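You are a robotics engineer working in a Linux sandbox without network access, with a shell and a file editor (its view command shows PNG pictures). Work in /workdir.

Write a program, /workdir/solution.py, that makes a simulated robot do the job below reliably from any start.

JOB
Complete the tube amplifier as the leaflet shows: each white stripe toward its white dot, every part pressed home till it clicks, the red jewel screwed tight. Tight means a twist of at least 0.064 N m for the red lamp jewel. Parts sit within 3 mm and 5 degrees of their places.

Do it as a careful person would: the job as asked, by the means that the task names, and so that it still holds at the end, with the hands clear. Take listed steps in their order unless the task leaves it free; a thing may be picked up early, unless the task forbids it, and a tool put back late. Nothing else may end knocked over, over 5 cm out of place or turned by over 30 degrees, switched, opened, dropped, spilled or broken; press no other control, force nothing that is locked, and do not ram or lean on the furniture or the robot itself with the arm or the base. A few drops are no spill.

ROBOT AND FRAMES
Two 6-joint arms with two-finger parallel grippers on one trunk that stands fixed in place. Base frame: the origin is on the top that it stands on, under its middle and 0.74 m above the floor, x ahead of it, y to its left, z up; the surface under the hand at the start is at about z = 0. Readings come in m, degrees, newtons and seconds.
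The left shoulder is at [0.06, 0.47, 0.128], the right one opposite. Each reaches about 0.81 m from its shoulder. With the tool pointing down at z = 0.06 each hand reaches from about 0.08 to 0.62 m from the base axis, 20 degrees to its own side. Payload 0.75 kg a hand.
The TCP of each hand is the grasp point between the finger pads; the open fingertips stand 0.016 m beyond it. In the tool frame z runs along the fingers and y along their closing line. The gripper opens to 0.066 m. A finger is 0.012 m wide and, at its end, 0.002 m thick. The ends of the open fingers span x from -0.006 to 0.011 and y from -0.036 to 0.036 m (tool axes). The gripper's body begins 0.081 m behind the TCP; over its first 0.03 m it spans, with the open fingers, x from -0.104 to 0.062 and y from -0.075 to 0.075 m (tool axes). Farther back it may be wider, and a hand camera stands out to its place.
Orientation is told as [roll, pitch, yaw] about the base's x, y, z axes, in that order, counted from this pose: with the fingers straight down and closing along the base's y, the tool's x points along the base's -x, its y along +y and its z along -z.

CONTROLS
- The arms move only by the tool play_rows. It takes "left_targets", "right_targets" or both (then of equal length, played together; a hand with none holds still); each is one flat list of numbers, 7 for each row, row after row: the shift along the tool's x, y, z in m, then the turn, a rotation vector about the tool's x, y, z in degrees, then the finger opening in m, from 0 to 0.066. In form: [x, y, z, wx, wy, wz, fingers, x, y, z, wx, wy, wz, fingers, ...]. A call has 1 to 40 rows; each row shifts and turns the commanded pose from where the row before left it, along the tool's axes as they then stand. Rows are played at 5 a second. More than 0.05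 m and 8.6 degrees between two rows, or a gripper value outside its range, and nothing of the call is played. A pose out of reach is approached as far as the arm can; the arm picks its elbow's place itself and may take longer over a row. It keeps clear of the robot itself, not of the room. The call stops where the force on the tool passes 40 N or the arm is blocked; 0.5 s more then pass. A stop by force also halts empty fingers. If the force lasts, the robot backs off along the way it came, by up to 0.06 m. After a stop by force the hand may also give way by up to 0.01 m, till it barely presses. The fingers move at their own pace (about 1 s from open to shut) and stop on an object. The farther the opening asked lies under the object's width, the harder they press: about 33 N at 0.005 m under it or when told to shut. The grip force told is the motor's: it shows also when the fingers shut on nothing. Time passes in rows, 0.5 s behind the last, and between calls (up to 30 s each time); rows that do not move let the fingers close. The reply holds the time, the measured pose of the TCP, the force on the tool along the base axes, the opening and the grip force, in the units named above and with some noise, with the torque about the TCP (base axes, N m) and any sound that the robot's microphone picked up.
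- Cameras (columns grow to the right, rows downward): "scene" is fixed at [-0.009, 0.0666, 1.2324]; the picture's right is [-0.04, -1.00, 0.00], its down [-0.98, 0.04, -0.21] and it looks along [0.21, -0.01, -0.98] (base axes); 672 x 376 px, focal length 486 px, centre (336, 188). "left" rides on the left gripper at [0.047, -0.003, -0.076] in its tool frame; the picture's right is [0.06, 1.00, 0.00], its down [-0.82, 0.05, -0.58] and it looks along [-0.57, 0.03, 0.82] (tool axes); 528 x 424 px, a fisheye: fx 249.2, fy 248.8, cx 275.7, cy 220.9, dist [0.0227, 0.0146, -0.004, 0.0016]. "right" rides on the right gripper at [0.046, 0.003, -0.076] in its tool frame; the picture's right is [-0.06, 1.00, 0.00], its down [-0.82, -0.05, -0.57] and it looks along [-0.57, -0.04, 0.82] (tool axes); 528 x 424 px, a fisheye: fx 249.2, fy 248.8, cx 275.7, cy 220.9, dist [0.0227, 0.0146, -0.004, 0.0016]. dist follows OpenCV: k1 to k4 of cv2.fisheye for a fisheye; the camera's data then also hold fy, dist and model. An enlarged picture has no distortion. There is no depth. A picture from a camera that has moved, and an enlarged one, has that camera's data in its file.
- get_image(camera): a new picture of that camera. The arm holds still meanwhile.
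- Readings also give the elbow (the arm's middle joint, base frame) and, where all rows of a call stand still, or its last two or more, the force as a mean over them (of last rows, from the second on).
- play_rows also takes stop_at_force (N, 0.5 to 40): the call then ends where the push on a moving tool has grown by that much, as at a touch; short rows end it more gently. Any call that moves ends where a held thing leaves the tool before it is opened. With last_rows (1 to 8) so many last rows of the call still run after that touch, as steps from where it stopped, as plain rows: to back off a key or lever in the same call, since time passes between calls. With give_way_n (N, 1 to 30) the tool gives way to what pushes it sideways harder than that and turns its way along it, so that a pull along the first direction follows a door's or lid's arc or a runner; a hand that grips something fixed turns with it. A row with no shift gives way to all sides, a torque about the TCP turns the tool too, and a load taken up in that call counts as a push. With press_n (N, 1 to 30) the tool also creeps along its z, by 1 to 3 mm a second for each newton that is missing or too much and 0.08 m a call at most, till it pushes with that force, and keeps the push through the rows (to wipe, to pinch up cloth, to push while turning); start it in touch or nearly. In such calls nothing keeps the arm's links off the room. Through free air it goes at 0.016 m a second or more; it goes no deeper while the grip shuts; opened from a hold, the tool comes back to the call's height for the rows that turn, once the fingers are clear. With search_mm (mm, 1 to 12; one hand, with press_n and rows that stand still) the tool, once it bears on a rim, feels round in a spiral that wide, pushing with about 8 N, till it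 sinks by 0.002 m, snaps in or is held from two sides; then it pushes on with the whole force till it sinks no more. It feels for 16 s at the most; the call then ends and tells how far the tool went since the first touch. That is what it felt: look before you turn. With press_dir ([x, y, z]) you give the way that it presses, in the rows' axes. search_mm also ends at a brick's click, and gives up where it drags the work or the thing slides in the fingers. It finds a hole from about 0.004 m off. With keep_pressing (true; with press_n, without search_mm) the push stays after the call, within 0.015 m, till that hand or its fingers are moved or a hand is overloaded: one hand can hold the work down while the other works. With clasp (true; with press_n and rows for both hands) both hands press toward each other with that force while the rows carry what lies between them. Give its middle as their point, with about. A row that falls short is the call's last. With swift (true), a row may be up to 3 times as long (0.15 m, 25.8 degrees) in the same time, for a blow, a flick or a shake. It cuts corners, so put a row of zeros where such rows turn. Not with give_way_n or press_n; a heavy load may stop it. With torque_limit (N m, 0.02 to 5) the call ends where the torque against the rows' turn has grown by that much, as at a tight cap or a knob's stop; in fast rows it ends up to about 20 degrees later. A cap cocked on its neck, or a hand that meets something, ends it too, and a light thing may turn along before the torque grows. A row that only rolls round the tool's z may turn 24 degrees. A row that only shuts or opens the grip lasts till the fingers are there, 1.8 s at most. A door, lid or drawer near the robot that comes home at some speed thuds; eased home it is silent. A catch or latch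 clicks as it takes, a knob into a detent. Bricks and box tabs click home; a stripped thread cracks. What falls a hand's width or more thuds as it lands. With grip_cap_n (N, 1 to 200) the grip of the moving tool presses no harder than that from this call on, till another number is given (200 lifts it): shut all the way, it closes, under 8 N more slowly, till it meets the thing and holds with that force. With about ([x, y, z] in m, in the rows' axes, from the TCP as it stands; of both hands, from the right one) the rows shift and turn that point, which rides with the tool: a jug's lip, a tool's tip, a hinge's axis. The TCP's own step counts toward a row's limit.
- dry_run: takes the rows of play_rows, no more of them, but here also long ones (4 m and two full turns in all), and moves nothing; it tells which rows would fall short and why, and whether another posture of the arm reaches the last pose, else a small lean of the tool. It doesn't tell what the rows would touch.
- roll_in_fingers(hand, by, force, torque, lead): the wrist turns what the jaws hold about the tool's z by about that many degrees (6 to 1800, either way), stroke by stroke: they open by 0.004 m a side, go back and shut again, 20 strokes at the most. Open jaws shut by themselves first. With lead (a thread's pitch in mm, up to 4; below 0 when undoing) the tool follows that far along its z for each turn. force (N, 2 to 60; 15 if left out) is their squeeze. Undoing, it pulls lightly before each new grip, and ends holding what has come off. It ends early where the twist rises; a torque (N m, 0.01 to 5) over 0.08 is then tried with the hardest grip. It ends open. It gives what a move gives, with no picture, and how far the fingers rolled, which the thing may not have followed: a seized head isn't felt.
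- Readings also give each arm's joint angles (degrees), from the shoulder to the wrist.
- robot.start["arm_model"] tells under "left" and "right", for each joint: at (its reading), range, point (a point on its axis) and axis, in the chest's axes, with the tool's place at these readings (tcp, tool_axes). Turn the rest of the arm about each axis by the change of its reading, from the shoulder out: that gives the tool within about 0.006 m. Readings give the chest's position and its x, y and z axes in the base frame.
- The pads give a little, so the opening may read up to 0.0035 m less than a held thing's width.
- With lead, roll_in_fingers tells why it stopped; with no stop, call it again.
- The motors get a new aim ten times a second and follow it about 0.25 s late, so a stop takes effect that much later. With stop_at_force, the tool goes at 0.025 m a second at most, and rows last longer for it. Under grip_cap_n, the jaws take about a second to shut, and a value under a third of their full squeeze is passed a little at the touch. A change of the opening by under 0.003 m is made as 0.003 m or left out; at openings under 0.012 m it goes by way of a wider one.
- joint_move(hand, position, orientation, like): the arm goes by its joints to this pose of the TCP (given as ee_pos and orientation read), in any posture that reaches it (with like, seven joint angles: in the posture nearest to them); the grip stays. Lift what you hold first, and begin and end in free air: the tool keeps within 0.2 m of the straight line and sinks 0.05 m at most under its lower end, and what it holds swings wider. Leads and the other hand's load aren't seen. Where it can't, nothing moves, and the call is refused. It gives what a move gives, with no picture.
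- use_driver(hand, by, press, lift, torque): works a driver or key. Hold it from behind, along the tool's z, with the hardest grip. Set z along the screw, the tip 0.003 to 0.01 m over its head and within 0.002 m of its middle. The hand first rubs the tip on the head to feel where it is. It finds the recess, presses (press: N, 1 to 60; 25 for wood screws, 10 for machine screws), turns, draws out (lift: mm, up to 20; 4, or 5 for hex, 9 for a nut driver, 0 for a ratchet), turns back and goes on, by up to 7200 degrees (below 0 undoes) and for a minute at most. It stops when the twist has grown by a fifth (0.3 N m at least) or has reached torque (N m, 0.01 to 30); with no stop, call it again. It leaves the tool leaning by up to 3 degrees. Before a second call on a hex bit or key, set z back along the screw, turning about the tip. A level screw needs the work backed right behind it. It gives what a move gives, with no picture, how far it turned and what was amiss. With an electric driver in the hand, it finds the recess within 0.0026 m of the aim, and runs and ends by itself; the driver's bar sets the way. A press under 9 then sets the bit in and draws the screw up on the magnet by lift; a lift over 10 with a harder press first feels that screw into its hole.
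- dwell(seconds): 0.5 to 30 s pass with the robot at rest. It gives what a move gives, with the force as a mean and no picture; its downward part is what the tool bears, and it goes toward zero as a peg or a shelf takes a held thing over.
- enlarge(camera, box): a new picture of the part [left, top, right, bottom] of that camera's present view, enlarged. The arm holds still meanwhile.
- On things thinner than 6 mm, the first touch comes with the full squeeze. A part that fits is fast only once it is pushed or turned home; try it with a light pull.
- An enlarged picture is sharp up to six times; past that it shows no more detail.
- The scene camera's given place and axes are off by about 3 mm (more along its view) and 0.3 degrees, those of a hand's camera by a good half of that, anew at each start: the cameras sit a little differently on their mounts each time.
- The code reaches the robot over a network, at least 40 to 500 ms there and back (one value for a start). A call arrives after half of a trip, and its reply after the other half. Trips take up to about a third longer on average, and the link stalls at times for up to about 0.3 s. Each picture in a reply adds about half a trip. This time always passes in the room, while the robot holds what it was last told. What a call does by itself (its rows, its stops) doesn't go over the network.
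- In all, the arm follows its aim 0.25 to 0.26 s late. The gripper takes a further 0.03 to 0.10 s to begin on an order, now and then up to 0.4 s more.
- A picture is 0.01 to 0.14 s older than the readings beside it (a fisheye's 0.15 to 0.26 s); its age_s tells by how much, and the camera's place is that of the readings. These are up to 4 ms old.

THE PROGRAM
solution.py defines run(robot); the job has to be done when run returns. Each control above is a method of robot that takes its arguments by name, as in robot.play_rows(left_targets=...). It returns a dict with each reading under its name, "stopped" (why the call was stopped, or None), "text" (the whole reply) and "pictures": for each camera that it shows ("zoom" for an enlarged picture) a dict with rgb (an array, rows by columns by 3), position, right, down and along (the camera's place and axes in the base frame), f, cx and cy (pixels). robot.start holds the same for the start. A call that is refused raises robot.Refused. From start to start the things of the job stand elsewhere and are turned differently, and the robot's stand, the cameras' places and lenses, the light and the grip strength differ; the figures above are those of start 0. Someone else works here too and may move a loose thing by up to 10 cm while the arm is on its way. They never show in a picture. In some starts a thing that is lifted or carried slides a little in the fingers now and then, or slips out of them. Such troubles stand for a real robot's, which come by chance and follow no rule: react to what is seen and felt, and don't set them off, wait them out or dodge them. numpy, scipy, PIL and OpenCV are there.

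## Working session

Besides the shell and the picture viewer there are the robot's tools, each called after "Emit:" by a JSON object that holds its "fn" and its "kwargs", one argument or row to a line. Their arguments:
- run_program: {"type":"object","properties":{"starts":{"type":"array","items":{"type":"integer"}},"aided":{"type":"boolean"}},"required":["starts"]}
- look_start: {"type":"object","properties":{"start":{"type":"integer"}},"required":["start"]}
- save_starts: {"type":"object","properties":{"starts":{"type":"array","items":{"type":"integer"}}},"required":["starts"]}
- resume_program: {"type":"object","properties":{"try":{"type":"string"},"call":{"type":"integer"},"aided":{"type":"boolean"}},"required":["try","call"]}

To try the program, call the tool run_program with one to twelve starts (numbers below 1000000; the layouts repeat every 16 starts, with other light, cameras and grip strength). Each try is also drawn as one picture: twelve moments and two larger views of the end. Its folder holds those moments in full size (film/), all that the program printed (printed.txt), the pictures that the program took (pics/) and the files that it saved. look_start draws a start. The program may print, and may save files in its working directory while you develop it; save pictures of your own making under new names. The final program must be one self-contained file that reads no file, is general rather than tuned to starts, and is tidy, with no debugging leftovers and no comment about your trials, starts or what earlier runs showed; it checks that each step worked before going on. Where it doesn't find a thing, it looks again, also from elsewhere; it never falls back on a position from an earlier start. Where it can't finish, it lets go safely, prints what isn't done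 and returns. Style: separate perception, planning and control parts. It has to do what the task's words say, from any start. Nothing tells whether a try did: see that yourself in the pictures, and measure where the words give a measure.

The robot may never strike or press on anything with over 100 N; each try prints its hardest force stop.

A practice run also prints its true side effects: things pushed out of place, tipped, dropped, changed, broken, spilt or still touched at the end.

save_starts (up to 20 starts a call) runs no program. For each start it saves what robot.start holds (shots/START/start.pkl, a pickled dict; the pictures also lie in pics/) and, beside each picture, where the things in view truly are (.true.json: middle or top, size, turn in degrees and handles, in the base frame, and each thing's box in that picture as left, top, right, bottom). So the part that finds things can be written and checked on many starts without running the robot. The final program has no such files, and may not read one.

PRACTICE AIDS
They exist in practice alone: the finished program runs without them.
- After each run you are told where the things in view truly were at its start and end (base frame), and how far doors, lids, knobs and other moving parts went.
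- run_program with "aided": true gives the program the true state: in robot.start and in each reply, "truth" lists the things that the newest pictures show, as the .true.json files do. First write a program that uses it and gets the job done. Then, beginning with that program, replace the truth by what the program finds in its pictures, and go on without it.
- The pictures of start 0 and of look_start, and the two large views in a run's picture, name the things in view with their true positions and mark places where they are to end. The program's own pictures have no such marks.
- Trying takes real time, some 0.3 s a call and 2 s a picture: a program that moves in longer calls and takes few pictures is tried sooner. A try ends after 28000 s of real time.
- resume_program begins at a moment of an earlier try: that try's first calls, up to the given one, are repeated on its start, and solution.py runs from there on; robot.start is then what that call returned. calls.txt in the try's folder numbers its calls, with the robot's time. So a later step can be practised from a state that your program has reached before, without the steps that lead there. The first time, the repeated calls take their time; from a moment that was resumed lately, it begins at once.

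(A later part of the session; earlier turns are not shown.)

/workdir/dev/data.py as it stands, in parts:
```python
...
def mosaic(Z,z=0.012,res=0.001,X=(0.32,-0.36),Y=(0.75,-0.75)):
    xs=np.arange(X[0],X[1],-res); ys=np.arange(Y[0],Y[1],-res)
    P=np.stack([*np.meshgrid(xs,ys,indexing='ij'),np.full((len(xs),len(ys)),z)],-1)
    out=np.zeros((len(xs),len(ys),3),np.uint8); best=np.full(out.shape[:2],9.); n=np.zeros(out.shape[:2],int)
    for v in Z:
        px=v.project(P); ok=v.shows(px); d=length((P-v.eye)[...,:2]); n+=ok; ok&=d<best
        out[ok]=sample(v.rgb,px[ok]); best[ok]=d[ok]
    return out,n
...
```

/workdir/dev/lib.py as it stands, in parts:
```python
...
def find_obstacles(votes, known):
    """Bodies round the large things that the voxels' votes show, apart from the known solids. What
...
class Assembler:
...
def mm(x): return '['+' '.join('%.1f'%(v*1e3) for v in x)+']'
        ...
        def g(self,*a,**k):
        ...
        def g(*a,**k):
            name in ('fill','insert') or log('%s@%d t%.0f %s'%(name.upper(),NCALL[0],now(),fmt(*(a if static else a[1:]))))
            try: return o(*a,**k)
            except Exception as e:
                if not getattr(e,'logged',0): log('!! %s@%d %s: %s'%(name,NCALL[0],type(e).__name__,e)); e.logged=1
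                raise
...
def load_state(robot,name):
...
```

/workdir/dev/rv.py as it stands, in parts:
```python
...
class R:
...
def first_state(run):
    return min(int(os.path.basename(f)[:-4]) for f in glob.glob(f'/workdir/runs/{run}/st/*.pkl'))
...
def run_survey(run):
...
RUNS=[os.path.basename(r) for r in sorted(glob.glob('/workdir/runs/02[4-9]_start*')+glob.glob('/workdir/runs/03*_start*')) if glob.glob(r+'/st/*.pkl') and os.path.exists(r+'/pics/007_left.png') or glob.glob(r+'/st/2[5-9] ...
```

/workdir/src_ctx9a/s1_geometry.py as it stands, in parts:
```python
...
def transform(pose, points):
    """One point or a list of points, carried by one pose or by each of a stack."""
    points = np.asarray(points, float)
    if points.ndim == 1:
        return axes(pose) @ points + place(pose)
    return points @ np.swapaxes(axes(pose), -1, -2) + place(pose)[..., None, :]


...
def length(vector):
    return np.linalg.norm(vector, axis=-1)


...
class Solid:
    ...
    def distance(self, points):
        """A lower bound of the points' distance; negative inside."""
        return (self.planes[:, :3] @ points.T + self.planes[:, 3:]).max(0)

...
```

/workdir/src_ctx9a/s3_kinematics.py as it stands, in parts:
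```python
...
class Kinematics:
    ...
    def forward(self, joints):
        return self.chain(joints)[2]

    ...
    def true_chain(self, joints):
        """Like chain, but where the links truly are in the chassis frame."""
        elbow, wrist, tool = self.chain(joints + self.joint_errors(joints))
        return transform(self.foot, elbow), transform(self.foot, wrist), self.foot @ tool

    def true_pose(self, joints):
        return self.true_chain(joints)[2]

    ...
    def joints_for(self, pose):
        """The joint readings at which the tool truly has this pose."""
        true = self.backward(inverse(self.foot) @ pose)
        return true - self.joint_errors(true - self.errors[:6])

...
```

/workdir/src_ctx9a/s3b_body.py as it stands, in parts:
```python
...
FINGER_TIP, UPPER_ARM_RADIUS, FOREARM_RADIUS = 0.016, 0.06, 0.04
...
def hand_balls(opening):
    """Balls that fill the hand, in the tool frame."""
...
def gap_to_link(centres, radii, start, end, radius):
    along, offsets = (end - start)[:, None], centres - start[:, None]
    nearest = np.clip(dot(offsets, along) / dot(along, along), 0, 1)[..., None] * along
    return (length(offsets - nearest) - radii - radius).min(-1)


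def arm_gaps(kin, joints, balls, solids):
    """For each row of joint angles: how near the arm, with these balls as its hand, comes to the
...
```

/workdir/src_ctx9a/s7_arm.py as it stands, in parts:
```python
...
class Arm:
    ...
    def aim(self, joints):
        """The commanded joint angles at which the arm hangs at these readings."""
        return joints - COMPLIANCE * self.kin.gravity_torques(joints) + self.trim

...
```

```bash
cd /workdir/dev; cat > t54.py <<'E'
from rv import *
import lib
br=lib.body_round
def body_round(points):
    flat = points
    for tolerance in (0.03, 0.015, 0.015):
        middle = flat.mean(0)
        normal = np.linalg.svd(flat - middle, full_matrices=False)[2][2]
        flat = points[np.abs((points - middle) @ normal) < tolerance]
    s=br(points)
    out.append('%s n%d flat %.2f nz %.2f top %.0f y%.0f..%.0f'%('PANEL' if s.high[2]>.3 else 'blob',len(points),len(flat)/len(points),abs(normal[2]),points[:,2].max()*1e3,points[:,1].min()*1e3,points[:,1].max()*1e3)); return s
lib.body_round=body_round
cell=load_state(R(),f'/workdir/runs/026_start137/st/269.pkl')
for run in RUNS:
    out=[]; D=pickle.load(open(f'/workdir/data/cand_{run}.pkl','rb'))
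    cell=load_state(R(),f'/workdir/runs/{run}/st/{first_state(run)}.pkl')
    find_obstacles(D['votes'].astype(int),cell.scene.fixed); print(run[4:],' | '.join(out))
cell,Z,F=run_survey('026_start139')
m,n=mosaic(Z); cv2.imwrite('/workdir/pics/a.png',m[...,::-1])
E
python3 t54.py
```

```text
start112 PANEL n1124 flat 0.94 nz 0.50 top 195 y-595..-155 | blob n527 flat 0.63 nz 0.98 top 125 y435..615 | blob n669 flat 0.44 nz 1.00 top 135 y-615..-465
start118 PANEL n1021 flat 0.92 nz 0.50 top 195 y-645..-185 | blob n356 flat 0.69 nz 0.98 top 125 y435..615 | blob n604 flat 0.46 nz 0.95 top 135 y-615..-465
start119 PANEL n1274 flat 0.92 nz 0.51 top 195 y-595..-145 | blob n395 flat 0.64 nz 0.98 top 125 y425..615 | blob n695 flat 0.39 nz 0.97 top 135 y-625..-465
start122 PANEL n1016 flat 0.95 nz 0.51 top 195 y-635..-185 | blob n537 flat 0.66 nz 0.99 top 125 y435..615 | blob n629 flat 0.47 nz 0.92 top 135 y-615..-465
start124 PANEL n1001 flat 0.95 nz 0.51 top 185 y-605..-155 | blob n436 flat 0.67 nz 0.99 top 125 y445..625 | blob n662 flat 0.42 nz 0.95 top 135 y-615..-465
start129 PANEL n1012 flat 0.96 nz 0.52 top 195 y-585..-145 | blob n384 flat 0.68 nz 0.97 top 115 y435..615 | blob n550 flat 0.48 nz 0.93 top 145 y-615..-465
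start130 PANEL n1086 flat 0.93 nz 0.50 top 195 y-595..-145 | blob n171 flat 0.82 nz 0.86 top 115 y435..505 | PANEL n135 flat 0.91 nz 0.61 top 105 y545..625 | blob n469 flat 0.63 nz 0.88 top 125 y-585..-465
start131 PANEL n1002 flat 0.95 nz 0.52 top 195 y-595..-145 | blob n353 flat 0.68 nz 0.98 top 125 y435..625 | blob n381 flat 0.50 nz 0.98 top 125 y-605..-465
start132 PANEL n864 flat 0.97 nz 0.49 top 185 y-575..-185 | blob n332 flat 0.66 nz 0.97 top 115 y445..615 | blob n537 flat 0.51 nz 0.91 top 135 y-605..-465
start136 PANEL n965 flat 0.90 nz 0.50 top 195 y-615..-155 | blob n391 flat 0.66 nz 0.98 top 125 y425..625 | blob n446 flat 0.50 nz 1.00 top 125 y-605..-465
start138 PANEL n998 flat 0.93 nz 0.51 top 195 y-625..-185 | blob n181 flat 0.82 nz 0.66 top 125 y435..525 | blob n526 flat 0.54 nz 0.91 top 135 y-605..-465
start140 PANEL n1023 flat 0.95 nz 0.51 top 195 y-605..-165 | PANEL n180 flat 0.90 nz 0.69 top 115 y445..515 | blob n102 flat 0.91 nz 0.84 top 105 y545..615 | blob n502 flat 0.56 nz 0.83 top 135 y-595..-465
start133 PANEL n935 flat 0.97 nz 0.51 top 185 y-605..-155 | blob n155 flat 0.90 nz 0.70 top 115 y435..495 | blob n126 flat 0.89 nz 0.96 top 105 y545..625 | blob n480 flat 0.57 nz 0.84 top 135 y-595..-465
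start137 PANEL n843 flat 0.93 nz 0.50 top 185 y-525..-165 | blob n166 flat 0.89 nz 0.76 top 115 y435..515 | blob n545 flat 0.58 nz 0.87 top 145 y-595..-465 | blob n130 flat 0.91 nz 0.79 top 105 y545..615
start139 PANEL n1214 flat 0.91 nz 0.51 top 185 y-625..-175 | blob n176 flat 0.85 nz 0.72 top 115 y435..515 | PANEL n113 flat 0.95 nz 0.64 top 115 y545..615 | blob n587 flat 0.49 nz 0.88 top 135 y-595..-465
start141 PANEL n1129 flat 0.95 nz 0.50 top 195 y-605..-155 | blob n385 flat 0.66 nz 0.98 top 115 y435..615 | blob n561 flat 0.44 nz 0.95 top 135 y-615..-465
start142 PANEL n1067 flat 0.94 nz 0.50 top 185 y-595..-155 | blob n156 flat 0.87 nz 0.85 top 115 y435..505 | blob n140 flat 0.88 nz 0.91 top 105 y545..625 | blob n471 flat 0.56 nz 0.88 top 135 y-595..-465
start143 PANEL n972 flat 0.96 nz 0.51 top 185 y-555..-115 | blob n451 flat 0.71 nz 0.98 top 115 y425..605 | blob n527 flat 0.47 nz 0.94 top 135 y-605..-465
start144 PANEL n886 flat 0.97 nz 0.51 top 185 y-575..-145 | blob n421 flat 0.67 nz 0.97 top 115 y435..615 | blob n537 flat 0.46 nz 0.93 top 135 y-605..-465
```

View /workdir/pics/a.png

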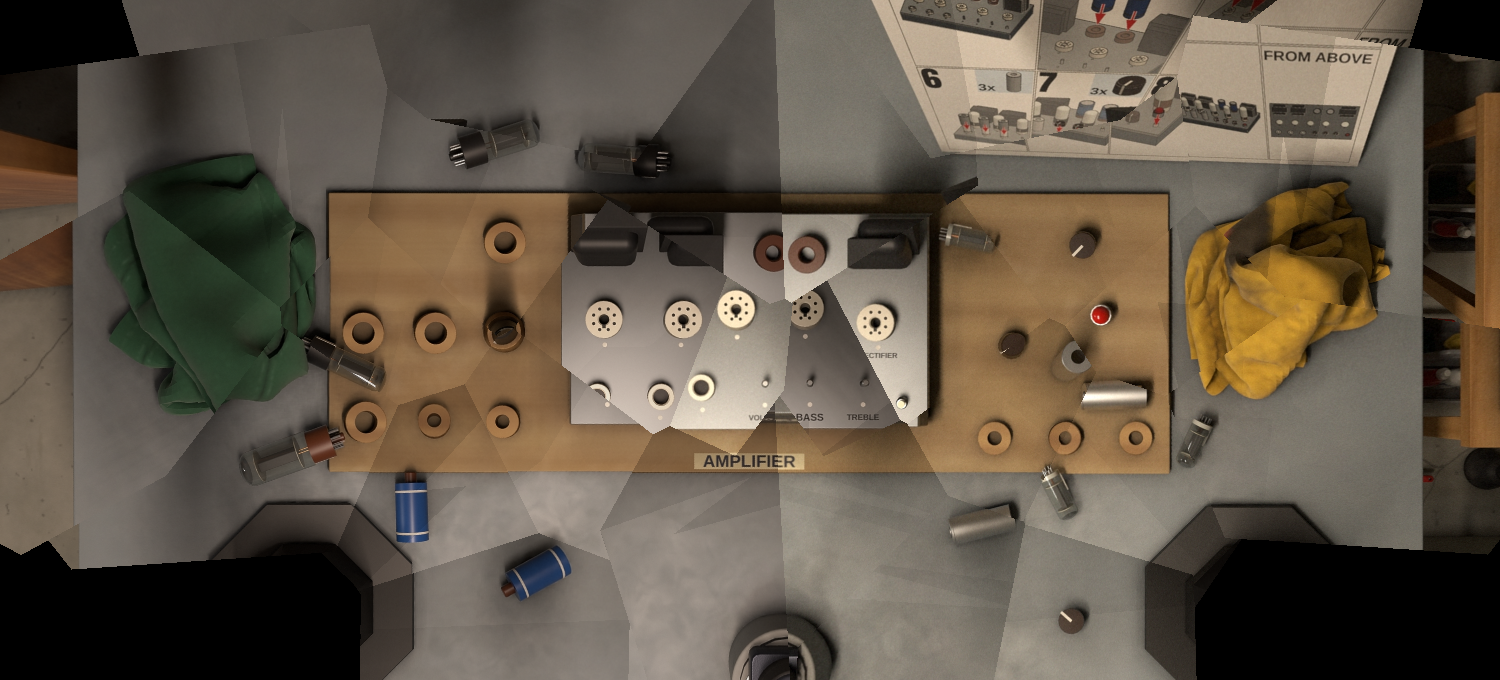

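```bash
cd /workdir; cat dev/lg.sh; dev/lg.sh 026_start139 694 760 XXXX 260 | head -60; echo ......; dev/lg.sh 026_start139 818 868 XXXX 260 | head -70
```

```text
#!/bin/bash
# lg.sh run from to [pattern-excluded]  : non-call log lines between call numbers
awk -v a=$2 -v b=$3 '{ if (match($0,/[#@][0-9]+/)) n=substr($0,RSTART+1,RLENGTH-1)+0; if (n>=a && n<=b) print }' runs/$1/log.txt | grep -vE "${4:-^    #}" | sed 's/ cpu [0-9.]*$//; s/black power tube/PT/; s/blue capacitor/CAP/; s/brown rectifier/RECT/; s/pointer knob/KNOB/; s/tube shield/SH/; s/small tube/ST/' | cut -c1-${5:-190}
    #694 t1077.1 l play1 p[-8.9 12.9 179.2] F[-4.0, 6.7, -3.1] T[-0.01, -0.07, -0.03] gap 44.4/0 
    #695 t1078.2 l join p[-9.1 13.2 180.3] F[-1.9, 0.9, -0.6] T[0.06, 0.0, 0.01] gap 44.4/0 
    #696 t1081.9 l play13 p[-69.3 363.1 88.5] F[3.1, -1.4, -0.3] T[-0.03, 0.0, -0.03] gap 44.4/0 
    #697 t1083.2 l dwel p[-69.6 364.1 88.0] F[2.6, -1.7, -0.7] T[-0.08, -0.01, -0.05] gap 44.4/0 
  confirm@698 PT r=True score [0.69] moved [0.4 -1.1 -0.1] turn [0.3 -0.1 -1.9] at [-21.2 448.9 25.9] axis [-25.6 -51.2] roll 152.7 known 2 stripes ['0:0.00']
CLOSE_ON@698 t1083 left tilt 75 at [-58.1 376.9 28.5] q[ 31. -10. 146. -29.  42. -65.]
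    #699 t1087.8 l play3 p[-66.7 369.3 61.0] F[-0.3, -1.4, 1.6] T[0.01, 0.06, 0.02] gap 44.4/0 
    #700 t1089.5 l play4 p[-56.7 375.1 33.1] F[-0.7, -1.8, 12.1] T[0.08, 0.3, 0.05] gap 44.2/0 
    #701 t1090.5 l play1 p[-55.8 374.8 32.1] F[-5.2, -0.9, 19.6] T[0.18, 0.62, -0.18] gap 44.0/0 
    #702 t1091.5 l play1 p[-55.8 374.8 32.0] F[-5.1, -0.2, 22.4] T[0.22, 0.75, -0.28] gap 44.0/0 
    #703 t1092.5 l play1 p[-55.6 374.6 31.9] F[-5.1, -0.7, 23.4] T[0.24, 0.76, -0.25] gap 44.0/0 
    #704 t1093.5 l play1 p[-55.7 374.8 31.7] F[-4.7, -1.8, 24.6] T[0.24, 0.79, -0.25] gap 43.8/0 
    #705 t1094.5 l play1 p[-55.6 374.7 31.7] F[-6.0, -2.2, 26.8] T[0.23, 0.82, -0.27] gap 43.8/0 
    #706 t1096.3 l play5 p[-73.8 366.1 82.3] F[0.2, 0.1, -3.0] T[-0.01, -0.1, -0.04] gap 44.4/0 
!! close_on@706 Lost: the fingers did not get round the PT
FILL@706 t1096 5 PT 4 attempt 2
SURVEY@706 t1096 (array([[-0.182 ,  0.2673],
       [ 0.098 ,  0.5473]]),)
    #707 t1104.9 l play32 p[-42.2 440.5 319.7] F[0.0, -0.6, 2.2] T[0.06, 0.06, 0.08] gap 44.4/0 
    #708 t1113.5 r play38 p[-48.0 -491.2 325.3] F[0.3, 0.9, -2.4] T[0.0, -0.02, 0.04] gap 65.6/0 
    #709 t1116.5 l play10 p[-133.1 274.8 271.6] F[0.2, 0.7, 1.8] T[0.05, -0.01, -0.03] gap 44.4/0 
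    #710 t1117.8 l dwel p[-133.0 273.8 269.9] F[-0.3, 0.6, 0.3] T[-0.02, 0.0, -0.04] gap 44.4/0 
    #713 t1120.8 l play6 p[-303.4 218.4 274.2] F[0.5, -0.5, -2.4] T[-0.09, 0.03, -0.02] gap 44.4/0 
    #714 t1122.1 l dwel p[-303.4 218.3 274.7] F[0.6, -0.5, -2.5] T[-0.03, 0.01, -0.01] gap 44.4/0 
    #717 t1125.3 l play7 p[-79.4 150.1 271.6] F[-2.0, 3.2, -1.7] T[0.02, -0.01, 0.0] gap 44.4/0 
    #718 t1126.6 l dwel p[-78.7 149.4 271.7] F[-2.3, 2.3, -3.3] T[0.0, -0.03, -0.02] gap 44.4/0 
    #721 t1132.3 l play19 p[34.7 596.7 273.6] F[0.6, 0.9, 0.4] T[0.02, -0.03, -0.05] gap 44.4/0 
    #722 t1133.6 l dwel p[34.4 595.3 272.7] F[0.7, 0.0, 1.1] T[0.02, 0.05, -0.07] gap 44.4/0 
    #725 t1138.4 l play14 p[138.3 272.0 275.1] F[-0.9, 0.7, 0.7] T[-0.05, 0.0, -0.05] gap 44.4/0 
    #726 t1139.7 l dwel p[138.4 272.4 273.1] F[-2.8, 1.8, -1.5] T[-0.04, -0.03, -0.06] gap 44.4/0 
    #729 t1142.6 l play6 p[10.6 90.7 277.0] F[-1.1, 1.4, -1.3] T[0.06, 0.0, 0.01] gap 44.4/0 
    #730 t1143.9 l dwel p[10.7 90.8 277.0] F[-2.1, 0.9, -0.4] T[-0.01, 0.02, -0.02] gap 44.4/0 
    #733 t1148.5 l play13 p[-44.4 441.9 326.2] F[2.2, -0.8, 3.1] T[0.04, 0.05, 0.05] gap 44.4/0 
    #734 t1155.2 r play29 p[-96.1 -13.8 263.3] F[-1.9, -7.4, -3.2] T[-0.03, 0.03, -0.06] gap 65.6/0 
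    #735 t1156.5 r dwel p[-95.9 -13.4 263.4] F[-2.0, -6.4, -2.5] T[0.0, 0.08, -0.05] gap 65.6/0 
    #738 t1164.0 r play29 p[-48.0 -490.7 325.5] F[3.8, 0.1, 2.0] T[-0.02, -0.05, 0.06] gap 65.6/0 
LISTED cpu 19 views 14 rectb 0.56 [-132.8 459.5 16.3]; tubeb 0.61 [-41.7 407.7 23.6]
TAKE@738 t1164 
    #739 t1187.9 l play1 p[-46.2 442.3 324.1] F[1.7, -0.1, 1.0] T[0.01, 0.03, -0.02] gap 35.4/0 
    #740 t1196.0 l play29 p[-82.6 376.0 78.6] F[-0.3, -1.3, 1.8] T[0.03, 0.04, 0.04] gap 35.4/0 
    #741 t1197.3 l dwel p[-82.9 376.1 77.9] F[0.2, -0.8, 2.4] T[0.02, 0.04, 0.04] gap 35.4/0 
  confirm@742 PT r=True score [0.7] moved [0.2 0.5 -0.2] turn [-0.1 0.1 -0.1] at [-21.1 449.9 25.7] axis [-25.2 -51.4] roll -43.4 known 0 stripes ['-87:0.01']
CLOSE_ON@742 t1197 left tilt 60 at [-51.5 396.0 32.1] q[ 42. -10. 155. -64.  44. 160.]
    #743 t1202.8 l play2 p[-70.6 383.7 58.8] F[0.0, -0.1, 1.8] T[0.01, 0.02, 0.02] gap 35.4/0 
    #744 t1204.6 l play5 p[-51.5 394.4 34.4] F[-0.3, -0.7, 6.9] T[0.06, 0.18, 0.01] gap 35.2/0 
    #745 t1205.7 l play1 p[-51.1 394.2 34.0] F[-12.7, -2.8, 17.6] T[-0.12, -0.07, -0.17] gap 34.8/0 
    #746 t1206.8 l play1 p[-50.9 394.5 34.5] F[-0.2, -0.4, -0.7] T[-0.07, 0.01, -0.04] gap 27.5/33 stops so far: 1, the hardest at 40 N | stopped in row 1 (left hand): the force on the tool passed its limit at 40 N (the readings are from after the stop); the c
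LIFT@746 t1207 
    #747 t1207.8 l play1 p[-51.3 394.9 43.0] F[0.0, 0.0, -3.9] T[-0.05, 0.0, 0.0] gap 27.5/33 stops so far: 1, the hardest at 40 N
    #748 t1209.0 l play2 p[-51.9 395.1 53.8] F[0.1, 0.8, -3.7] T[-0.04, -0.06, -0.04] gap 27.5/33 stops so far: 1, the hardest at 40 N
    #749 t1210.8 l play4 p[-82.9 376.0 79.7] F[1.2, -0.1, -2.3] T[-0.11, -0.05, -0.07] gap 27.5/33 stops so far: 1, the hardest at 40 N
REGRASP_FOR@749 t1211 
PUT_DOWN@749 t1211 
    #750 t1212.2 l join p[-82.9 374.9 79.5] F[0.1, 0.0, -0.7] T[0.04, -0.02, 0.05] gap 27.5/33 stops so far: 1, the hardest at 40 N
    #751 t1220.7 l play36 p[-230.9 110.2 56.0] F[1.5, 0.5, 1.5] T[0.07, -0.01, -0.02] gap 27.5/32 stops so far: 1, the hardest at 40 N
    #752 t1222.5 l play5 p[-230.5 107.9 28.3] F[0.6, 0.7, 4.0] T[0.01, 0.14, -0.04] gap 27.5/33 stops so far: 1, the hardest at 40 N
    #753 t1224.5 l play1 p[-230.2 107.0 28.0] F[0.1, -0.3, 0.0] T[0.01, 0.02, 0.02] gap 43.3/0 stops so far: 1, the hardest at 40 N
    #754 t1227.0 l play8 p[-200.5 114.3 80.7] F[-0.4, 0.3, -3.1] T[-0.04, -0.01, -0.01] gap 43.3/0 stops so far: 1, the hardest at 40 N
TAKE@754 t1227 
    #755 t1229.3 l play7 p[-246.2 105.0 85.1] F[0.6, -5.4, -0.7] T[0.06, 0.0, -0.02] gap 43.3/0 stops so far: 1, the hardest at 40 N
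......
  measure_at_rest@818 PT r=0.717 score [0.68 0.66] moved [-0.4 -0.6 0.3] turn [-1.3 1.3 0.3] at [-3.7 -54.9 55.9] axis [0.3 0.0] roll -0.1 known 2 stripes ['-0:0.22', '-0:1.12']
FILL@818 t1341 6 RECT attempt 1
TAKE@818 t1341 
    #819 t1347.2 l play1 p[-95.1 17.7 137.5] F[-0.7, 1.2, 1.3] T[-0.01, 0.01, -0.01] gap 51.0/0 stops so far: 1, the hardest at 40 N
    #820 t1353.8 r join p[-2.6 -54.9 167.1] F[2.4, 5.3, 1.6] T[-0.04, 0.04, 0.05] gap 39.4/0 stops so far: 1, the hardest at 40 N
    #821 t1357.7 r play15 p[-49.4 -490.4 328.6] F[2.8, 0.3, 3.1] T[-0.04, -0.07, -0.06] gap 39.4/0 stops so far: 1, the hardest at 40 N
!! take@821 Failed: there is no free way for the left arm
FILL@821 t1358 6 RECT attempt 2
TAKE@821 t1358 
!! take@821 Failed: there is no free way for the left arm
FILL@821 t1358 6 RECT attempt 3
FOLLOW_CHASSIS@821 t1358 
    #822 t1380.3 l play34 p[-94.0 82.6 198.1] F[-1.7, 3.3, -2.4] T[-0.04, -0.06, -0.06] gap 51.0/0 stops so far: 1, the hardest at 40 N
    #823 t1381.6 l dwel p[-94.1 82.3 197.9] F[-0.9, 3.2, -0.6] T[0.07, -0.01, -0.06] gap 51.0/0 stops so far: 1, the hardest at 40 N
    #825 t1384.4 l play7 p[-53.7 133.3 186.6] F[2.9, -4.0, 0.9] T[0.03, 0.01, 0.05] gap 51.0/0 stops so far: 1, the hardest at 40 N
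    #826 t1385.7 l dwel p[-53.7 133.4 186.4] F[2.2, -4.5, 0.8] T[0.05, 0.03, 0.04] gap 51.0/0 stops so far: 1, the hardest at 40 N
    #828 t1388.9 l play9 p[15.7 108.9 181.7] F[-4.0, 3.0, -1.3] T[0.06, -0.06, 0.04] gap 51.0/0 stops so far: 1, the hardest at 40 N
    #829 t1390.2 l dwel p[15.9 108.4 181.9] F[-3.6, 2.5, -1.7] T[0.02, -0.02, 0.05] gap 51.0/0 stops so far: 1, the hardest at 40 N
  SLIDE [-0.1 0.2 0.0] [0.0 0.0 0.1]
  SLIDE [-0.1 0.2 0.0] [0.0 0.0 0.1]
TAKE@830 t1390 
!! take@830 Failed: there is no free way for the left arm
FILL@830 t1390 6 RECT attempt 4
TAKE@830 t1390 
    #831 t1413.4 l play40 p[-133.3 507.0 95.5] F[-2.8, -1.8, -0.5] T[-0.06, -0.05, -0.04] gap 51.0/0 stops so far: 1, the hardest at 40 N
    #832 t1414.7 l play2 p[-137.7 524.4 77.4] F[-3.3, -1.3, 0.0] T[-0.05, 0.01, -0.01] gap 51.0/0 stops so far: 1, the hardest at 40 N
    #833 t1416.0 l dwel p[-137.7 525.4 76.6] F[-1.4, -1.9, -1.0] T[-0.06, 0.02, 0.0] gap 51.0/0 stops so far: 1, the hardest at 40 N
  confirm@834 RECT r=True score [0.66] moved [-1.7 -4.1 0.8] turn [-10.7 26.3 -2.8] at [-115.8 405.6 23.4] axis [-19.9 53.3] roll 158.8 known 0 stripes ['-172:0.11']
CLOSE_ON@834 t1416 left tilt 76 at [-144.6 499.4 23.2] q[-40.  -7. 147.  15.  63.  60.]
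    #835 t1422.2 l play3 p[-140.3 513.4 55.3] F[0.6, 1.0, 2.0] T[0.0, 0.04, -0.01] gap 51.0/0 stops so far: 1, the hardest at 40 N
    #836 t1423.8 l play5 p[-142.9 504.5 35.4] F[0.3, 1.0, 2.6] T[-0.01, 0.06, -0.01] gap 51.0/0 left hand out of reach, approached as far as the arm can: row 4 (row 4: the arm would meet the robot's body; short by 0.004 m and 0.0 degrees) | stops so far: 1, th
    #837 t1425.4 l play4 p[-140.6 521.6 75.6] F[-0.5, -0.6, -2.7] T[0.05, 0.0, 0.04] gap 51.0/0 stops so far: 1, the hardest at 40 N
!! close_on@837 Lost: the fingers did not get round the RECT
FILL@837 t1425 6 RECT attempt 5
SURVEY@837 t1425 (array([[-0.2745,  0.3154],
       [ 0.0055,  0.5954]]),)
    #838 t1426.5 l join p[-140.1 521.7 76.1] F[1.0, 1.1, -1.4] T[0.02, 0.03, -0.03] gap 51.0/0 stops so far: 1, the hardest at 40 N
    #839 t1431.6 l play19 p[-45.1 442.3 322.3] F[-2.7, 1.2, -3.5] T[-0.02, 0.04, -0.01] gap 51.0/0 stops so far: 1, the hardest at 40 N
    #840 t1434.6 l play10 p[-133.5 277.0 274.3] F[1.2, -0.5, 1.3] T[0.02, 0.05, 0.02] gap 51.0/0 stops so far: 1, the hardest at 40 N
    #841 t1435.9 l dwel p[-133.3 276.1 273.6] F[0.8, 0.5, 1.5] T[-0.01, 0.03, 0.05] gap 51.0/0 stops so far: 1, the hardest at 40 N
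    #844 t1439.0 l play6 p[-306.2 217.1 272.5] F[0.4, 0.3, -1.0] T[0.06, -0.03, -0.05] gap 51.0/0 stops so far: 1, the hardest at 40 N
    #845 t1440.3 l dwel p[-306.4 217.0 272.7] F[0.5, 0.8, -0.9] T[0.04, -0.02, -0.04] gap 51.0/0 stops so far: 1, the hardest at 40 N
    #848 t1443.5 l play7 p[-80.2 150.8 276.0] F[-2.3, 3.2, -2.4] T[-0.03, -0.01, -0.04] gap 51.0/0 stops so far: 1, the hardest at 40 N
    #849 t1444.8 l dwel p[-79.8 150.3 276.1] F[-2.0, 3.6, -3.5] T[-0.05, 0.0, -0.04] gap 51.0/0 stops so far: 1, the hardest at 40 N
    #852 t1450.4 l play16 p[33.8 598.6 275.5] F[1.3, 0.0, 1.9] T[-0.07, -0.03, 0.01] gap 51.0/0 stops so far: 1, the hardest at 40 N
    #853 t1451.7 l dwel p[33.2 599.0 275.3] F[-0.6, -0.4, 0.7] T[-0.03, -0.06, 0.0] gap 51.0/0 stops so far: 1, the hardest at 40 N
    #856 t1454.5 l play5 p[-49.9 439.1 325.7] F[2.6, 0.4, 2.6] T[0.03, -0.05, 0.0] gap 51.0/0 stops so far: 1, the hardest at 40 N
    #857 t1461.1 r play29 p[-93.3 -15.2 264.0] F[-3.0, -6.9, -3.6] T[-0.01, 0.07, -0.03] gap 39.4/0 stops so far: 1, the hardest at 40 N
    #858 t1462.4 r dwel p[-93.0 -14.5 264.2] F[-1.8, -5.5, -2.4] T[-0.02, 0.08, -0.06] gap 39.4/0 stops so far: 1, the hardest at 40 N
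    #861 t1470.0 r play29 p[-47.1 -491.5 326.5] F[3.5, 0.3, 3.3] T[-0.04, -0.04, 0.07] gap 39.4/0 stops so far: 1, the hardest at 40 N
LISTED cpu 15 views 10 rectb 0.57 [-133.3 459.3 16.9]
TAKE@861 t1470 
    #862 t1495.0 l play23 p[-139.2 522.4 78.9] F[0.1, 1.0, 2.0] T[-0.02, 0.0, 0.04] gap 51.0/0 stops so far: 1, the hardest at 40 N
    #863 t1496.3 l dwel p[-139.7 522.8 77.6] F[0.1, -0.6, 0.9] T[-0.08, 0.0, 0.02] gap 51.0/0 stops so far: 1, the hardest at 40 N
  confirm@864 RECT r=True score [0.68] moved [-1.0 -3.4 0.7] turn [-10.2 24.9 -2.7] at [-115.8 406.0 23.6] axis [-19.8 53.4] roll 165.1 known 0 stripes ['-171:0.12']
CLOSE_ON@864 t1496 left tilt 76 at [-145.1 499.2 24.0] q[-40.  -8. 147.  15.  63.  61.]
    #865 t1502.1 l play2 p[-141.3 512.8 54.8] F[0.4, 0.0, 1.2] T[0.01, 0.02, -0.04] gap 51.0/0 stops so far: 1, the hardest at 40 N
    #866 t1503.5 l play4 p[-143.5 505.7 37.0] F[-0.4, 1.3, 2.6] T[-0.01, 0.07, -0.01] gap 51.0/0 left hand out of reach, approached as far as the arm can: row 3 (row 3: the arm would meet the robot's body; short by 0.005 m and 0.0 degrees) | stops so far: 1, t
    #867 t1505.1 l play4 p[-140.8 521.2 77.2] F[0.5, 0.4, -3.1] T[0.0, -0.05, -0.03] gap 51.0/0 stops so far: 1, the hardest at 40 N
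!! close_on@867 Lost: the fingers did not get round the RECT
FILL@867 t1505 6 RECT attempt 6
SURVEY@867 t1505 (array([[-0.2743,  0.3159],
       [ 0.0057,  0.5959]]),)
    #868 t1506.1 l join p[-140.6 521.2 77.8] F[-0.8, -2.3, -1.1] T[0.03, -0.05, 0.07] gap 51.0/0 stops so far: 1, the hardest at 40 N
```

```bash
cd /workdir; cat src/s3b_body.py; sed -n 1,200p src/s2_job.py
```

```text
# ======================================================================================
# The arms: their shape
# ======================================================================================

PAD = np.array([0.003, 0.0, 0.0])
FINGER_TIP, UPPER_ARM_RADIUS, FOREARM_RADIUS = 0.016, 0.06, 0.04
# Cuts through a finger: z in the tool frame, least and greatest x, thickness.
FINGER_CUTS = np.array([[16, -3, 9, 2], [-20, -12, 14, 14], [-60, -27, 27, 26], [-81, -30, 30, 28]]) * MM
# Boxes of the hand in the tool frame: rail, camera, motor and wrist.
HAND_BOXES = np.array([[(-36, 36), (-75, 75), (-125, -81)], [(30, 63), (-16, 16), (-105, -70)],
                       [(-125, -35), (-28, 28), (-160, -82)], [(-40, 40), (-40, 40), (-240, -125)]]) * MM


@cache
def hand_solids(opening):
    """The two fingers and the boxes of the hand, in the tool frame."""
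    fingers = [Solid([(x, side * (opening / 2 + out), z) for z, low, high, thickness in FINGER_CUTS
                      for x in (low, high) for out in (0, thickness)]) for side in (1, -1)]
    return fingers + [Solid.box(*box) for box in HAND_BOXES]


def box_balls(box, radius):
    """Balls along the edges and over the faces of a box, as rows of centre and radius."""
    lines = [np.linspace(low + radius, high - radius, int((high - low) / (2.2 * radius)) + 1) for low, high in box]
    centres = grid(*lines)
    outer = np.any((centres == centres.min(0)) | (centres == centres.max(0)), 1)
    return np.c_[centres[outer], np.full(outer.sum(), 1.2 * radius)]


@cache
def hand_balls(opening):
    """Balls that fill the hand, in the tool frame."""
    balls = [box_balls(box, radius) for box, radius in zip(HAND_BOXES, (0.011, 0.011, 0.014, 0.02))]
    for z in np.array([15, 10, 4, -3, -11, -20, -30, -42, -56, -70]) * MM:
        low, high, thickness = (np.interp(-z, -FINGER_CUTS[:, 0], FINGER_CUTS[:, k]) for k in (1, 2, 3))
        radius = thickness / 2
        balls += [[(x, side * (opening / 2 + radius), z, radius) for side in (1, -1)
                   for x in np.linspace(low + radius, high - radius, 3)]]
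    return np.concatenate(balls)


def part_balls(kind, pose):
    """Balls that fill a part at the given pose."""
    heights = np.linspace(0.4 * kind.radius, kind.height - 0.4 * kind.radius, int(kind.height / 0.012) + 1)
    return np.c_[transform(pose, heights[:, None] * UP), np.full(len(heights), kind.radius)]


def rod(start, end, radius):
    body = Solid.turned_on_lathe([(-radius / 2, radius), (length(end - start) + radius / 2, radius)], sides=8)
    return body.moved(frame(axes_from(end - start, X_AXIS), start))


def arm_solids(kin, joints, opening):
    elbow, wrist, tool = kin.true_chain(joints)
    return ([solid.moved(tool) for solid in hand_solids(opening)]
            + [rod(kin.true_shoulder, elbow, UPPER_ARM_RADIUS), rod(elbow, wrist, FOREARM_RADIUS)])


def stand_solids(kins):
    """The arms' feet, with the room that the robot keeps round them, and the post between them."""
    profile = [(0, 0.113), (0.055, 0.122), (0.09, 0.12), (0.13, 0.104), (0.17, 0.08)]
    feet = [Solid.turned_on_lathe(profile, kin.true_shoulder[:2], sides=20) for kin in kins]
    middle = np.mean([kin.true_shoulder[:2] for kin in kins], 0) - [kins[0].shoulder[0], 0]
    return feet + [Solid.turned_on_lathe(profile, middle, sides=12)
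                   for profile in ([(0, 0.06), (0.13, 0.05)], [(0, 0.04), (1.0, 0.04)])]


def gap_to_solids(centres, radii, solids, enough=0.03):
    """For each stack of balls: its least distance from the solids, counted up to `enough`."""
    points, radii = centres.reshape(-1, 3), np.broadcast_to(radii, centres.shape[:-1]).ravel()
    order = np.argsort(points[:, 2] - radii)
    points, radii, gaps = points[order], radii[order], np.full(len(points), enough)
    low, high = points.T - (radii + enough), points.T + (radii + enough)
    lowest, highest = low.min(1), high.max(1)
    for solid in solids:
        if np.all(solid.low < highest) and np.all(solid.high > lowest):
            count = np.searchsorted(low[2], solid.high[2])
            near = np.flatnonzero((high[1, :count] > solid.low[1]) & (low[1, :count] < solid.high[1])
                                  & (high[0, :count] > solid.low[0]) & (low[0, :count] < solid.high[0])
                                  & (high[2, :count] > solid.low[2]))
            gaps[near] = np.minimum(gaps[near], solid.distance(points[near]) - radii[near])
    gaps[order] = gaps.copy()
    return gaps.reshape(centres.shape[:-1]).min(-1)


def gap_to_link(centres, radii, start, end, radius):
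    along, offsets = (end - start)[:, None], centres - start[:, None]
    nearest = np.clip(dot(offsets, along) / dot(along, along), 0, 1)[..., None] * along
    return (length(offsets - nearest) - radii - radius).min(-1)


def arm_gaps(kin, joints, balls, solids):
    """For each row of joint angles: how near the arm, with these balls as its hand, comes to the
    solids or to itself."""
    elbow, wrist, tool = kin.true_chain(joints)
    shoulder = np.broadcast_to(kin.true_shoulder, elbow.shape)
    hand, outer = transform(tool, balls[:, :3]), (balls[:, 3] > 0.008) & (balls[:, 3] < 0.02)
    links = [shoulder + (elbow - shoulder) * share for share in (0.7, 1.0)]
    links += [elbow + (wrist - elbow) * share for share in (0.2, 0.4, 0.6, 0.8)]
    radii = np.r_[balls[:, 3], [UPPER_ARM_RADIUS] * 2, [FOREARM_RADIUS] * 4]
    return np.min([gap_to_solids(np.concatenate([hand, np.stack(links, 1)], 1), radii, solids),
                   gap_to_link(hand[:, outer], balls[outer, 3], elbow, links[-1], FOREARM_RADIUS - 0.022),
                   gap_to_link(hand[:, outer], balls[outer, 3], shoulder, elbow, UPPER_ARM_RADIUS - 0.022)], 0)


# ======================================================================================
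# The job: the kit and its parts, measured on the things themselves
# ======================================================================================

BOARD_TOP, DECK = 0.009, 0.057
BOARD_AREA, DECK_AREA = np.array([[-0.152, -0.42], [0.128, 0.42]]), np.array([[-0.105, -0.18], [0.105, 0.18]])
DECK_MIDDLE = np.array([0.0, 0.0, DECK])
CAPACITOR_SOCKETS = [(0.07, y) for y in (-0.011, -0.065)]
OCTAL_SOCKETS = [(-0.004, y) for y in (0.143, 0.077, 0.011, -0.055, -0.136)]
NOVAL_SOCKETS = [(-0.069, y) for y in (0.149, 0.095, 0.041)]
KNOB_SHAFTS = [(-0.066, y) for y in (-0.013, -0.059, -0.105)]
LAMP_POST = (-0.072, -0.157)
OCTAL_TOP, NOVAL_TOP = DECK + 0.0127, DECK + 0.007
SHAFT_TOP, POST_TOP = DECK + 0.015, DECK + 0.0125
WHITE_DOTS = ([(-0.025, y) for _, y in OCTAL_SOCKETS] + [(-0.088, y) for _, y in NOVAL_SOCKETS]
              + [(-0.084, y) for _, y in KNOB_SHAFTS])


def transformer(right, left, top):
    return Solid(np.r_[grid((0.055, 0.085), (right, left), (DECK, top)),
                       grid((0.042, 0.098), (right + 0.003, left - 0.003), (DECK, top - 0.008))])


def stubs(places, radius, top):
    return [Solid.turned_on_lathe([(0, radius), (top, radius)], at, sides=12) for at in places]


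CHASSIS = [Solid.box(*DECK_AREA.T, (0, DECK)), transformer(0.11, 0.172, 0.119),
           transformer(0.034, 0.096, 0.119), transformer(-0.172, -0.1, 0.129)]
FITTINGS = (stubs(CAPACITOR_SOCKETS + OCTAL_SOCKETS, 0.016, OCTAL_TOP) + stubs(NOVAL_SOCKETS, 0.0115, NOVAL_TOP)
            + stubs(KNOB_SHAFTS, 0.003, SHAFT_TOP) + stubs([LAMP_POST], 0.005, POST_TOP))
BOARD = ([Solid.box(*BOARD_AREA.T, (-0.01, BOARD_TOP))]
         + stubs([(0.078, 0.246), (-0.012, 0.246), (-0.012, 0.316), (-0.012, 0.386), (-0.102, 0.386)], 0.02, 0.024)
         + stubs([(-0.102, 0.246), (-0.102, 0.316)], 0.016, 0.022)
         + stubs([(-0.117, y) for y in (-0.244, -0.314, -0.384)], 0.016, 0.018))


def within(area, points):
    return np.all((points[..., :2] > area[0]) & (points[..., :2] < area[1]), -1)


def ground_height(points):
    """The height of the table, the board or the deck under the points."""
    return np.where(within(DECK_AREA, points), DECK, within(BOARD_AREA, points) * BOARD_TOP)


class Kind:
    """A kind of part: a body round its z axis, with z = 0 at the end that goes in first.

    Sizes are given in millimetres as (height, radius) pairs. `opaque` and `glass` are lists of
    convex outlines; `rims` are the circles that show as edges; `tints` name the colours of some
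    stretches of the surface; `stripe` runs along the side that faces the part's x axis. The
    fingers may hold it between the two heights `holds`, where it is `width` wide.
    """

    def __init__(self, name, opaque, glass=(), *, rims, tints, holds, width, stripe=None, stands=False):
        self.name, self.holds, self.width, self.stands = name, np.array(holds) * MM, width * MM, stands
        self.outlines = [np.array(o) * MM for o in (*opaque, *glass)]
        self.solids = [Solid.turned_on_lathe(o, sides=24) for o in self.outlines]
        self.opaque, self.domed = self.solids[:len(opaque)], bool(glass)
        self.rims = np.array(rims) * MM
        self.tints = {tint: np.array(stretch) * MM for tint, stretch in tints.items()}
        self.stripe = None if stripe is None else np.array(stripe) * MM
        self.height, self.radius = np.concatenate(self.outlines).max(0)
        self.middle, self.short = UP * self.height / 2, self.height < 0.03


OCTAL_BASE, OCTAL_STRIPE = [[(0, 2.8), (1.2, 4), (13, 4)], [(13, 16), (35, 16)]], [(14, 16.2), (33, 16.2)]
CAPACITOR = Kind("blue capacitor", [[(0, 5.1), (1, 6), (11, 6)], [(11, 16), (67, 16)]],
                 rims=[(0, 5.1), (11, 16), (18, 16.2), (20, 16.2), (58, 16.2), (60, 16.2), (67, 16), (67.2, 13.3)],
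                 tints={"blue": [(23, 16), (55, 16)]}, holds=(19, 54), width=32)
POWER_TUBE = Kind("black power tube", OCTAL_BASE, [[(35, 14.5), (85, 14.5), (89, 13), (91.3, 10), (93, 4)]],
                  rims=[(13, 16), (35, 16), (45, 13.2), (77.5, 13.2)],
                  tints={"black": [(15, 16), (33, 16)]}, holds=(42, 76), width=29, stripe=OCTAL_STRIPE)
RECTIFIER = Kind("brown rectifier", OCTAL_BASE, [[(35, 17.5), (98, 17.5), (102.5, 15.6), (105.3, 12), (107, 5)]],
                 rims=[(13, 16), (35, 16), (47, 16), (88.5, 16)],
                 tints={"brown": [(15, 16), (33, 16)]}, holds=(43, 88), width=35, stripe=OCTAL_STRIPE)
SMALL_TUBE = Kind("small tube", [[(6.2, 10.3), (10.2, 10.3)]],
                  [[(10.2, 10.3), (50.5, 10.3), (53.5, 9), (55.3, 6.5), (56.5, 3)]],
                  rims=[(6.2, 10.2), (10.2, 10.2), (17.5, 8.8), (44, 8.8)],
                  tints={"dusky": [(20, 3), (42, 3)], "cream": [(7.2, 10.3), (9.2, 10.3)]},
                  holds=(12, 42), width=20.6, stripe=[(11.3, 10.6), (24, 10.6)])
SHIELD = Kind("tube shield", [[(0, 13.5), (59.8, 13.5)], [(59.8, 13), (62, 13)]],
              rims=[(0, 13.5), (0, 11.5), (59.9, 13.2), (62, 13), (62, 5.9)],
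              tints={"grey": [(4, 13.5), (58, 13.5), (62, 13), (62, 7)]}, holds=(8, 50), width=27, stands=True)
KNOB = Kind("pointer knob", [[(0, 12.9), (15.6, 12.9)], [(15.6, 12.05), (18.9, 12.05)]],
            rims=[(0, 12.9), (0, 3.5), (15.6, 12.9), (18.9, 12.05)],
            tints={"black": [(0, 6), (0, 12.9), (15.6, 12.9), (18.9, 12.05), (18.9, 4)]},
            holds=(9.5, 9.5), width=25.8, stripe=[(19.3, 12), (19.3, 2)], stands=True)
JEWEL = Kind("red jewel", [[(0, 10.2), (13, 10.2)], [(13, 8.5), (15.8, 8), (18.2, 6.6), (20.1, 4.6), (21.3, 2)]],
             rims=[(0, 10.2), (0, 6), (13, 10.2), (13, 8.5)], tints={"red": [(14, 8.5), (18.2, 6.6), (21.3, 2)]},
             holds=(9.5, 9.5), width=20.2, stands=True)


@dataclass(eq=False)
class Seat:
    """Where a part is at home. On its way down it may be caught from `entry` over home on, and it is
    surely in at `deep`. It is tried up to `play` to the side, and pushed in the grip with up to `push`
    newtons."""
    name: str
    kind: Kind
    pose: np.ndarray
    entry: float
    deep: float
    play: float
    push: float


def seats(kind, places, above_deck, entry, deep=3.5, play=1.8, push=34):
    """Seats from sizes in millimetres. Every white dot lies on the -x side of its seat."""
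    return [Seat(f"{kind.name} {number}" if len(places) > 1 else kind.name, kind,
                 frame(rot_z(np.pi), (x, y, DECK + above_deck * MM)), entry * MM, deep * MM, play * MM, push)
            for number, (x, y) in enumerate(places, 1)]


# In the leaflet's order.
SEATS = (seats(CAPACITOR, CAPACITOR_SOCKETS, 0.8, entry=11.2, deep=9.3)
         + seats(POWER_TUBE, OCTAL_SOCKETS[:4], -0.7, entry=13.4)
         + seats(RECTIFIER, OCTAL_SOCKETS[4:], -0.7, entry=13.4)
         + seats(SMALL_TUBE, NOVAL_SOCKETS, 1.7, entry=6.8)
         + seats(SHIELD, NOVAL_SOCKETS, 0.0, entry=58, deep=40, play=1.2, push=0)
         + seats(KNOB, KNOB_SHAFTS, -0.6, entry=15.5, push=24)
         + seats(JEWEL, [LAMP_POST], 0.0, entry=12.5, deep=6, push=0))
KIT = Counter(seat.kind for seat in SEATS)
JEWEL_TWIST = 0.064
```

```bash
cd /workdir; grep -h -c "meet the robot" runs/02[4-6]*/log.txt | tr '\n' ' '; grep -H "out of reach" runs/02[4-6]*/log.txt | sed 's/left hand out of reach, approached as far as the arm can//; s/right hand out of reach, approached as far as the arm can//; s/runs.//; s/.log.txt//; s/ F\[.*gap [0-9./]*//' | cut -c1-210 | head -50; grep -H "stopped in row" runs/02[5-6]*/log.txt | grep -v torque | sed 's/runs.//; s/.log.txt//' | cut -c1-150 | head -40
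```

```text
0 0 0 0 0 0 0 0 0 0 8 0 0 0 0 2 0 0 0 0 025_start136:    #1338 t1838.7 l play40 p[-566.1 92.9 640.6] : row 31 (row 31: the arm would meet the robot's body; short by 0.017 m and 3.0 degrees)
025_start136:    #1339 t1839.5 l play9 p[-565.9 92.9 640.7] : row 1 (row 1: the arm would meet the robot's body; short by 0.034 m and 7.0 degrees)
025_start136:    #1340 t1839.5 l join p[-565.9 92.9 640.7] : row 1 (row 1: the arm would meet the robot's body; short by 0.034 m and 7.0 degrees)
025_start136:    #1341 t1840.5 l play1 p[-565.8 92.8 640.8] : row 1 (row 1: the arm would meet the robot's body; short by 0.01 m and 2.0 degrees)
025_start136:    #1342 t1840.5 l join p[-565.8 92.8 640.8] : row 1 (row 1: the arm would meet the robot's body; short by 0.01 m and 2.0 degrees)
025_start136:    #1346 t1847.8 l play40 p[-565.1 92.2 641.5] : row 1 (row 1: the arm would meet the robot's body; short by 0.027 m and 5.0 degrees)
025_start136:    #1347 t1849.0 l play37 p[-584.0 71.3 665.7] : row 3 (row 3: the arm would meet the robot's body; short by 0.014 m and 6.0 degrees)
025_start136:    #1348 t1849.0 l join p[-584.0 71.3 665.7] : row 3 (row 3: the arm would meet the robot's body; short by 0.014 m and 6.0 degrees)
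025_start136:    #1349 t1854.6 l play40 p[-815.9 410.0 217.8] : row 16 (row 16: joint 1 at its end (1 is at the shoulder); short by 0.008 m and 1.0 degrees)
026_start139:    #836 t1423.8 l play5 p[-142.9 504.5 35.4] : row 4 (row 4: the arm would meet the robot's body; short by 0.004 m and 0.0 degrees) | stops so far: 1, the hardest at 40 N
026_start139:    #866 t1503.5 l play4 p[-143.5 505.7 37.0] : row 3 (row 3: the arm would meet the robot's body; short by 0.005 m and 0.0 degrees) | stops so far: 1, the hardest at 40 N
025_start130:    #1304 t2098.5 l play1 p[-65.0 -10.3 91.8] F[0.4, -1.7, 1.6] T[0.07, 0.05, 0.0] gap 14.5/0 stops so far: 1, the hardest at 41 N | stop
025_start131:    #487 t632.8 l play14 p[6.7 258.9 97.5] F[-1.5, 0.8, -0.4] T[-0.07, -0.02, 0.01] gap 0.0/26 stopped in row 6 (left hand): the held thi
026_start139:    #746 t1206.8 l play1 p[-50.9 394.5 34.5] F[-0.2, -0.4, -0.7] T[-0.07, 0.01, -0.04] gap 27.5/33 stops so far: 1, the hardest at 40 N |
```

```bash
cd /workdir/dev; cat > t55.py <<'E'
from rv import *
cell=load_state(R(),'/workdir/runs/026_start139/st/830.pkl'); arm=cell.arms[0]; kin=arm.kin
print('shoulder',mm(kin.true_shoulder),kin.errors[:6])
for q,p in (([-40,-7,147,15,63,60],[-142.9,504.5,35.4]),([-40,-8,147,15,63,61],[-143.5,505.7,37.0])):
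    pose=kin.true_pose(np.array(q,float)); pose[:3,3]=np.array(p)*1e-3; q=kin.joints_for(pose)
    el,wr,tool=kin.true_chain(q); B=hand_balls(.051); P=transform(tool,B[:,:3])
    r=length((P-kin.true_shoulder)[:,:2])-B[:,3]; 
    foot=cell.scene.fixed[-4]; g=foot.distance(P)-B[:,3]
    print(q.round(1),'elbow',mm(el),'wrist',mm(wr),'gap',arm_gaps(kin,q[None],B,[foot]))
    for i in np.argsort(g)[:4]: print('  ball',mm(B[i]),'r %.0f z %.0f gap %.1f'%(r[i]*1e3,P[i,2]*1e3,g[i]*1e3))
    for i in np.argsort(r)[:3]: print('  ball',mm(B[i]),'r %.0f z %.0f gap %.1f'%(r[i]*1e3,P[i,2]*1e3,g[i]*1e3))
    print('upper arm gap',gap_to_link(P[None],B[:,3],kin.true_shoulder[None],el[None],UPPER_ARM_RADIUS))
    # by the read (nominal) pose
    tool=kin.forward(q); P=transform(tool,B[:,:3]); r=length((P-kin.shoulder)[:,:2])-B[:,3]
    for i in np.argsort(r)[:3]: print('  nominal ball',mm(B[i]),'r %.0f z %.0f'%(r[i]*1e3,P[i,2]*1e3))
    qa=arm.aim(q); tool=kin.forward(qa); P=transform(tool,B[:,:3]); r=length((P-kin.shoulder)[:,:2])-B[:,3]
    for i in np.argsort(r)[:3]: print('  commanded ball',mm(B[i]),'r %.0f z %.0f'%(r[i]*1e3,P[i,2]*1e3))
E
python3 t55.py
```

```text
shoulder [-288.5 442.5 127.9] [-0.4617 -0.3531  0.2881  1.4662 -0.502   0.3199]
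[-40.7  -8.3 144.7  14.2  66.5  60.6] elbow [-276.0 452.9 433.4] wrist [-121.2 588.9 215.4] gap [0.0051]
  ball [7.2 31.0 -11.0 5.5] r 126 z 56 gap 5.1
  ball [7.0 32.5 -20.0 7.0] r 125 z 64 gap 5.3
  ball [1.0 32.5 -20.0 7.0] r 126 z 62 gap 5.4
  ball [1.5 31.0 -11.0 5.5] r 126 z 54 gap 5.4
  ball [25.0 64.0 -92.0 13.2] r 109 z 143 gap 10.3
  ball [0.0 64.0 -92.0 13.2] r 113 z 135 gap 10.0
  ball [25.0 64.0 -114.0 13.2] r 116 z 163 gap 25.8
upper arm gap [0.048]
  nominal ball [25.0 64.0 -92.0 13.2] r 108 z 144
  nominal ball [0.0 64.0 -92.0 13.2] r 113 z 136
  nominal ball [25.0 64.0 -114.0 13.2] r 115 z 164
  commanded ball [25.0 64.0 -92.0 13.2] r 109 z 146
  commanded ball [0.0 64.0 -92.0 13.2] r 115 z 138
  commanded ball [25.0 64.0 -114.0 13.2] r 116 z 166
[-41.   -9.3 145.   14.1  66.3  61.3] elbow [-280.2 449.3 433.7] wrist [-124.2 588.0 218.2] gap [0.005]
  ball [7.0 32.5 -20.0 7.0] r 125 z 66 gap 5.0
  ball [7.2 31.0 -11.0 5.5] r 126 z 57 gap 5.0
  ball [1.0 32.5 -20.0 7.0] r 125 z 63 gap 5.0
  ball [1.5 31.0 -11.0 5.5] r 126 z 55 gap 5.0
  ball [25.0 64.0 -92.0 13.2] r 108 z 145 gap 9.7
  ball [0.0 64.0 -92.0 13.2] r 111 z 136 gap 9.0
  ball [25.0 64.0 -114.0 13.2] r 114 z 165 gap 25.1
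upper arm gap [0.0469]
  nominal ball [25.0 64.0 -92.0 13.2] r 106 z 145
  nominal ball [0.0 64.0 -92.0 13.2] r 112 z 137
  nominal ball [25.0 64.0 -114.0 13.2] r 113 z 165
  commanded ball [25.0 64.0 -92.0 13.2] r 108 z 147
  commanded ball [0.0 64.0 -92.0 13.2] r 113 z 139
  commanded ball [25.0 64.0 -114.0 13.2] r 114 z 168
```

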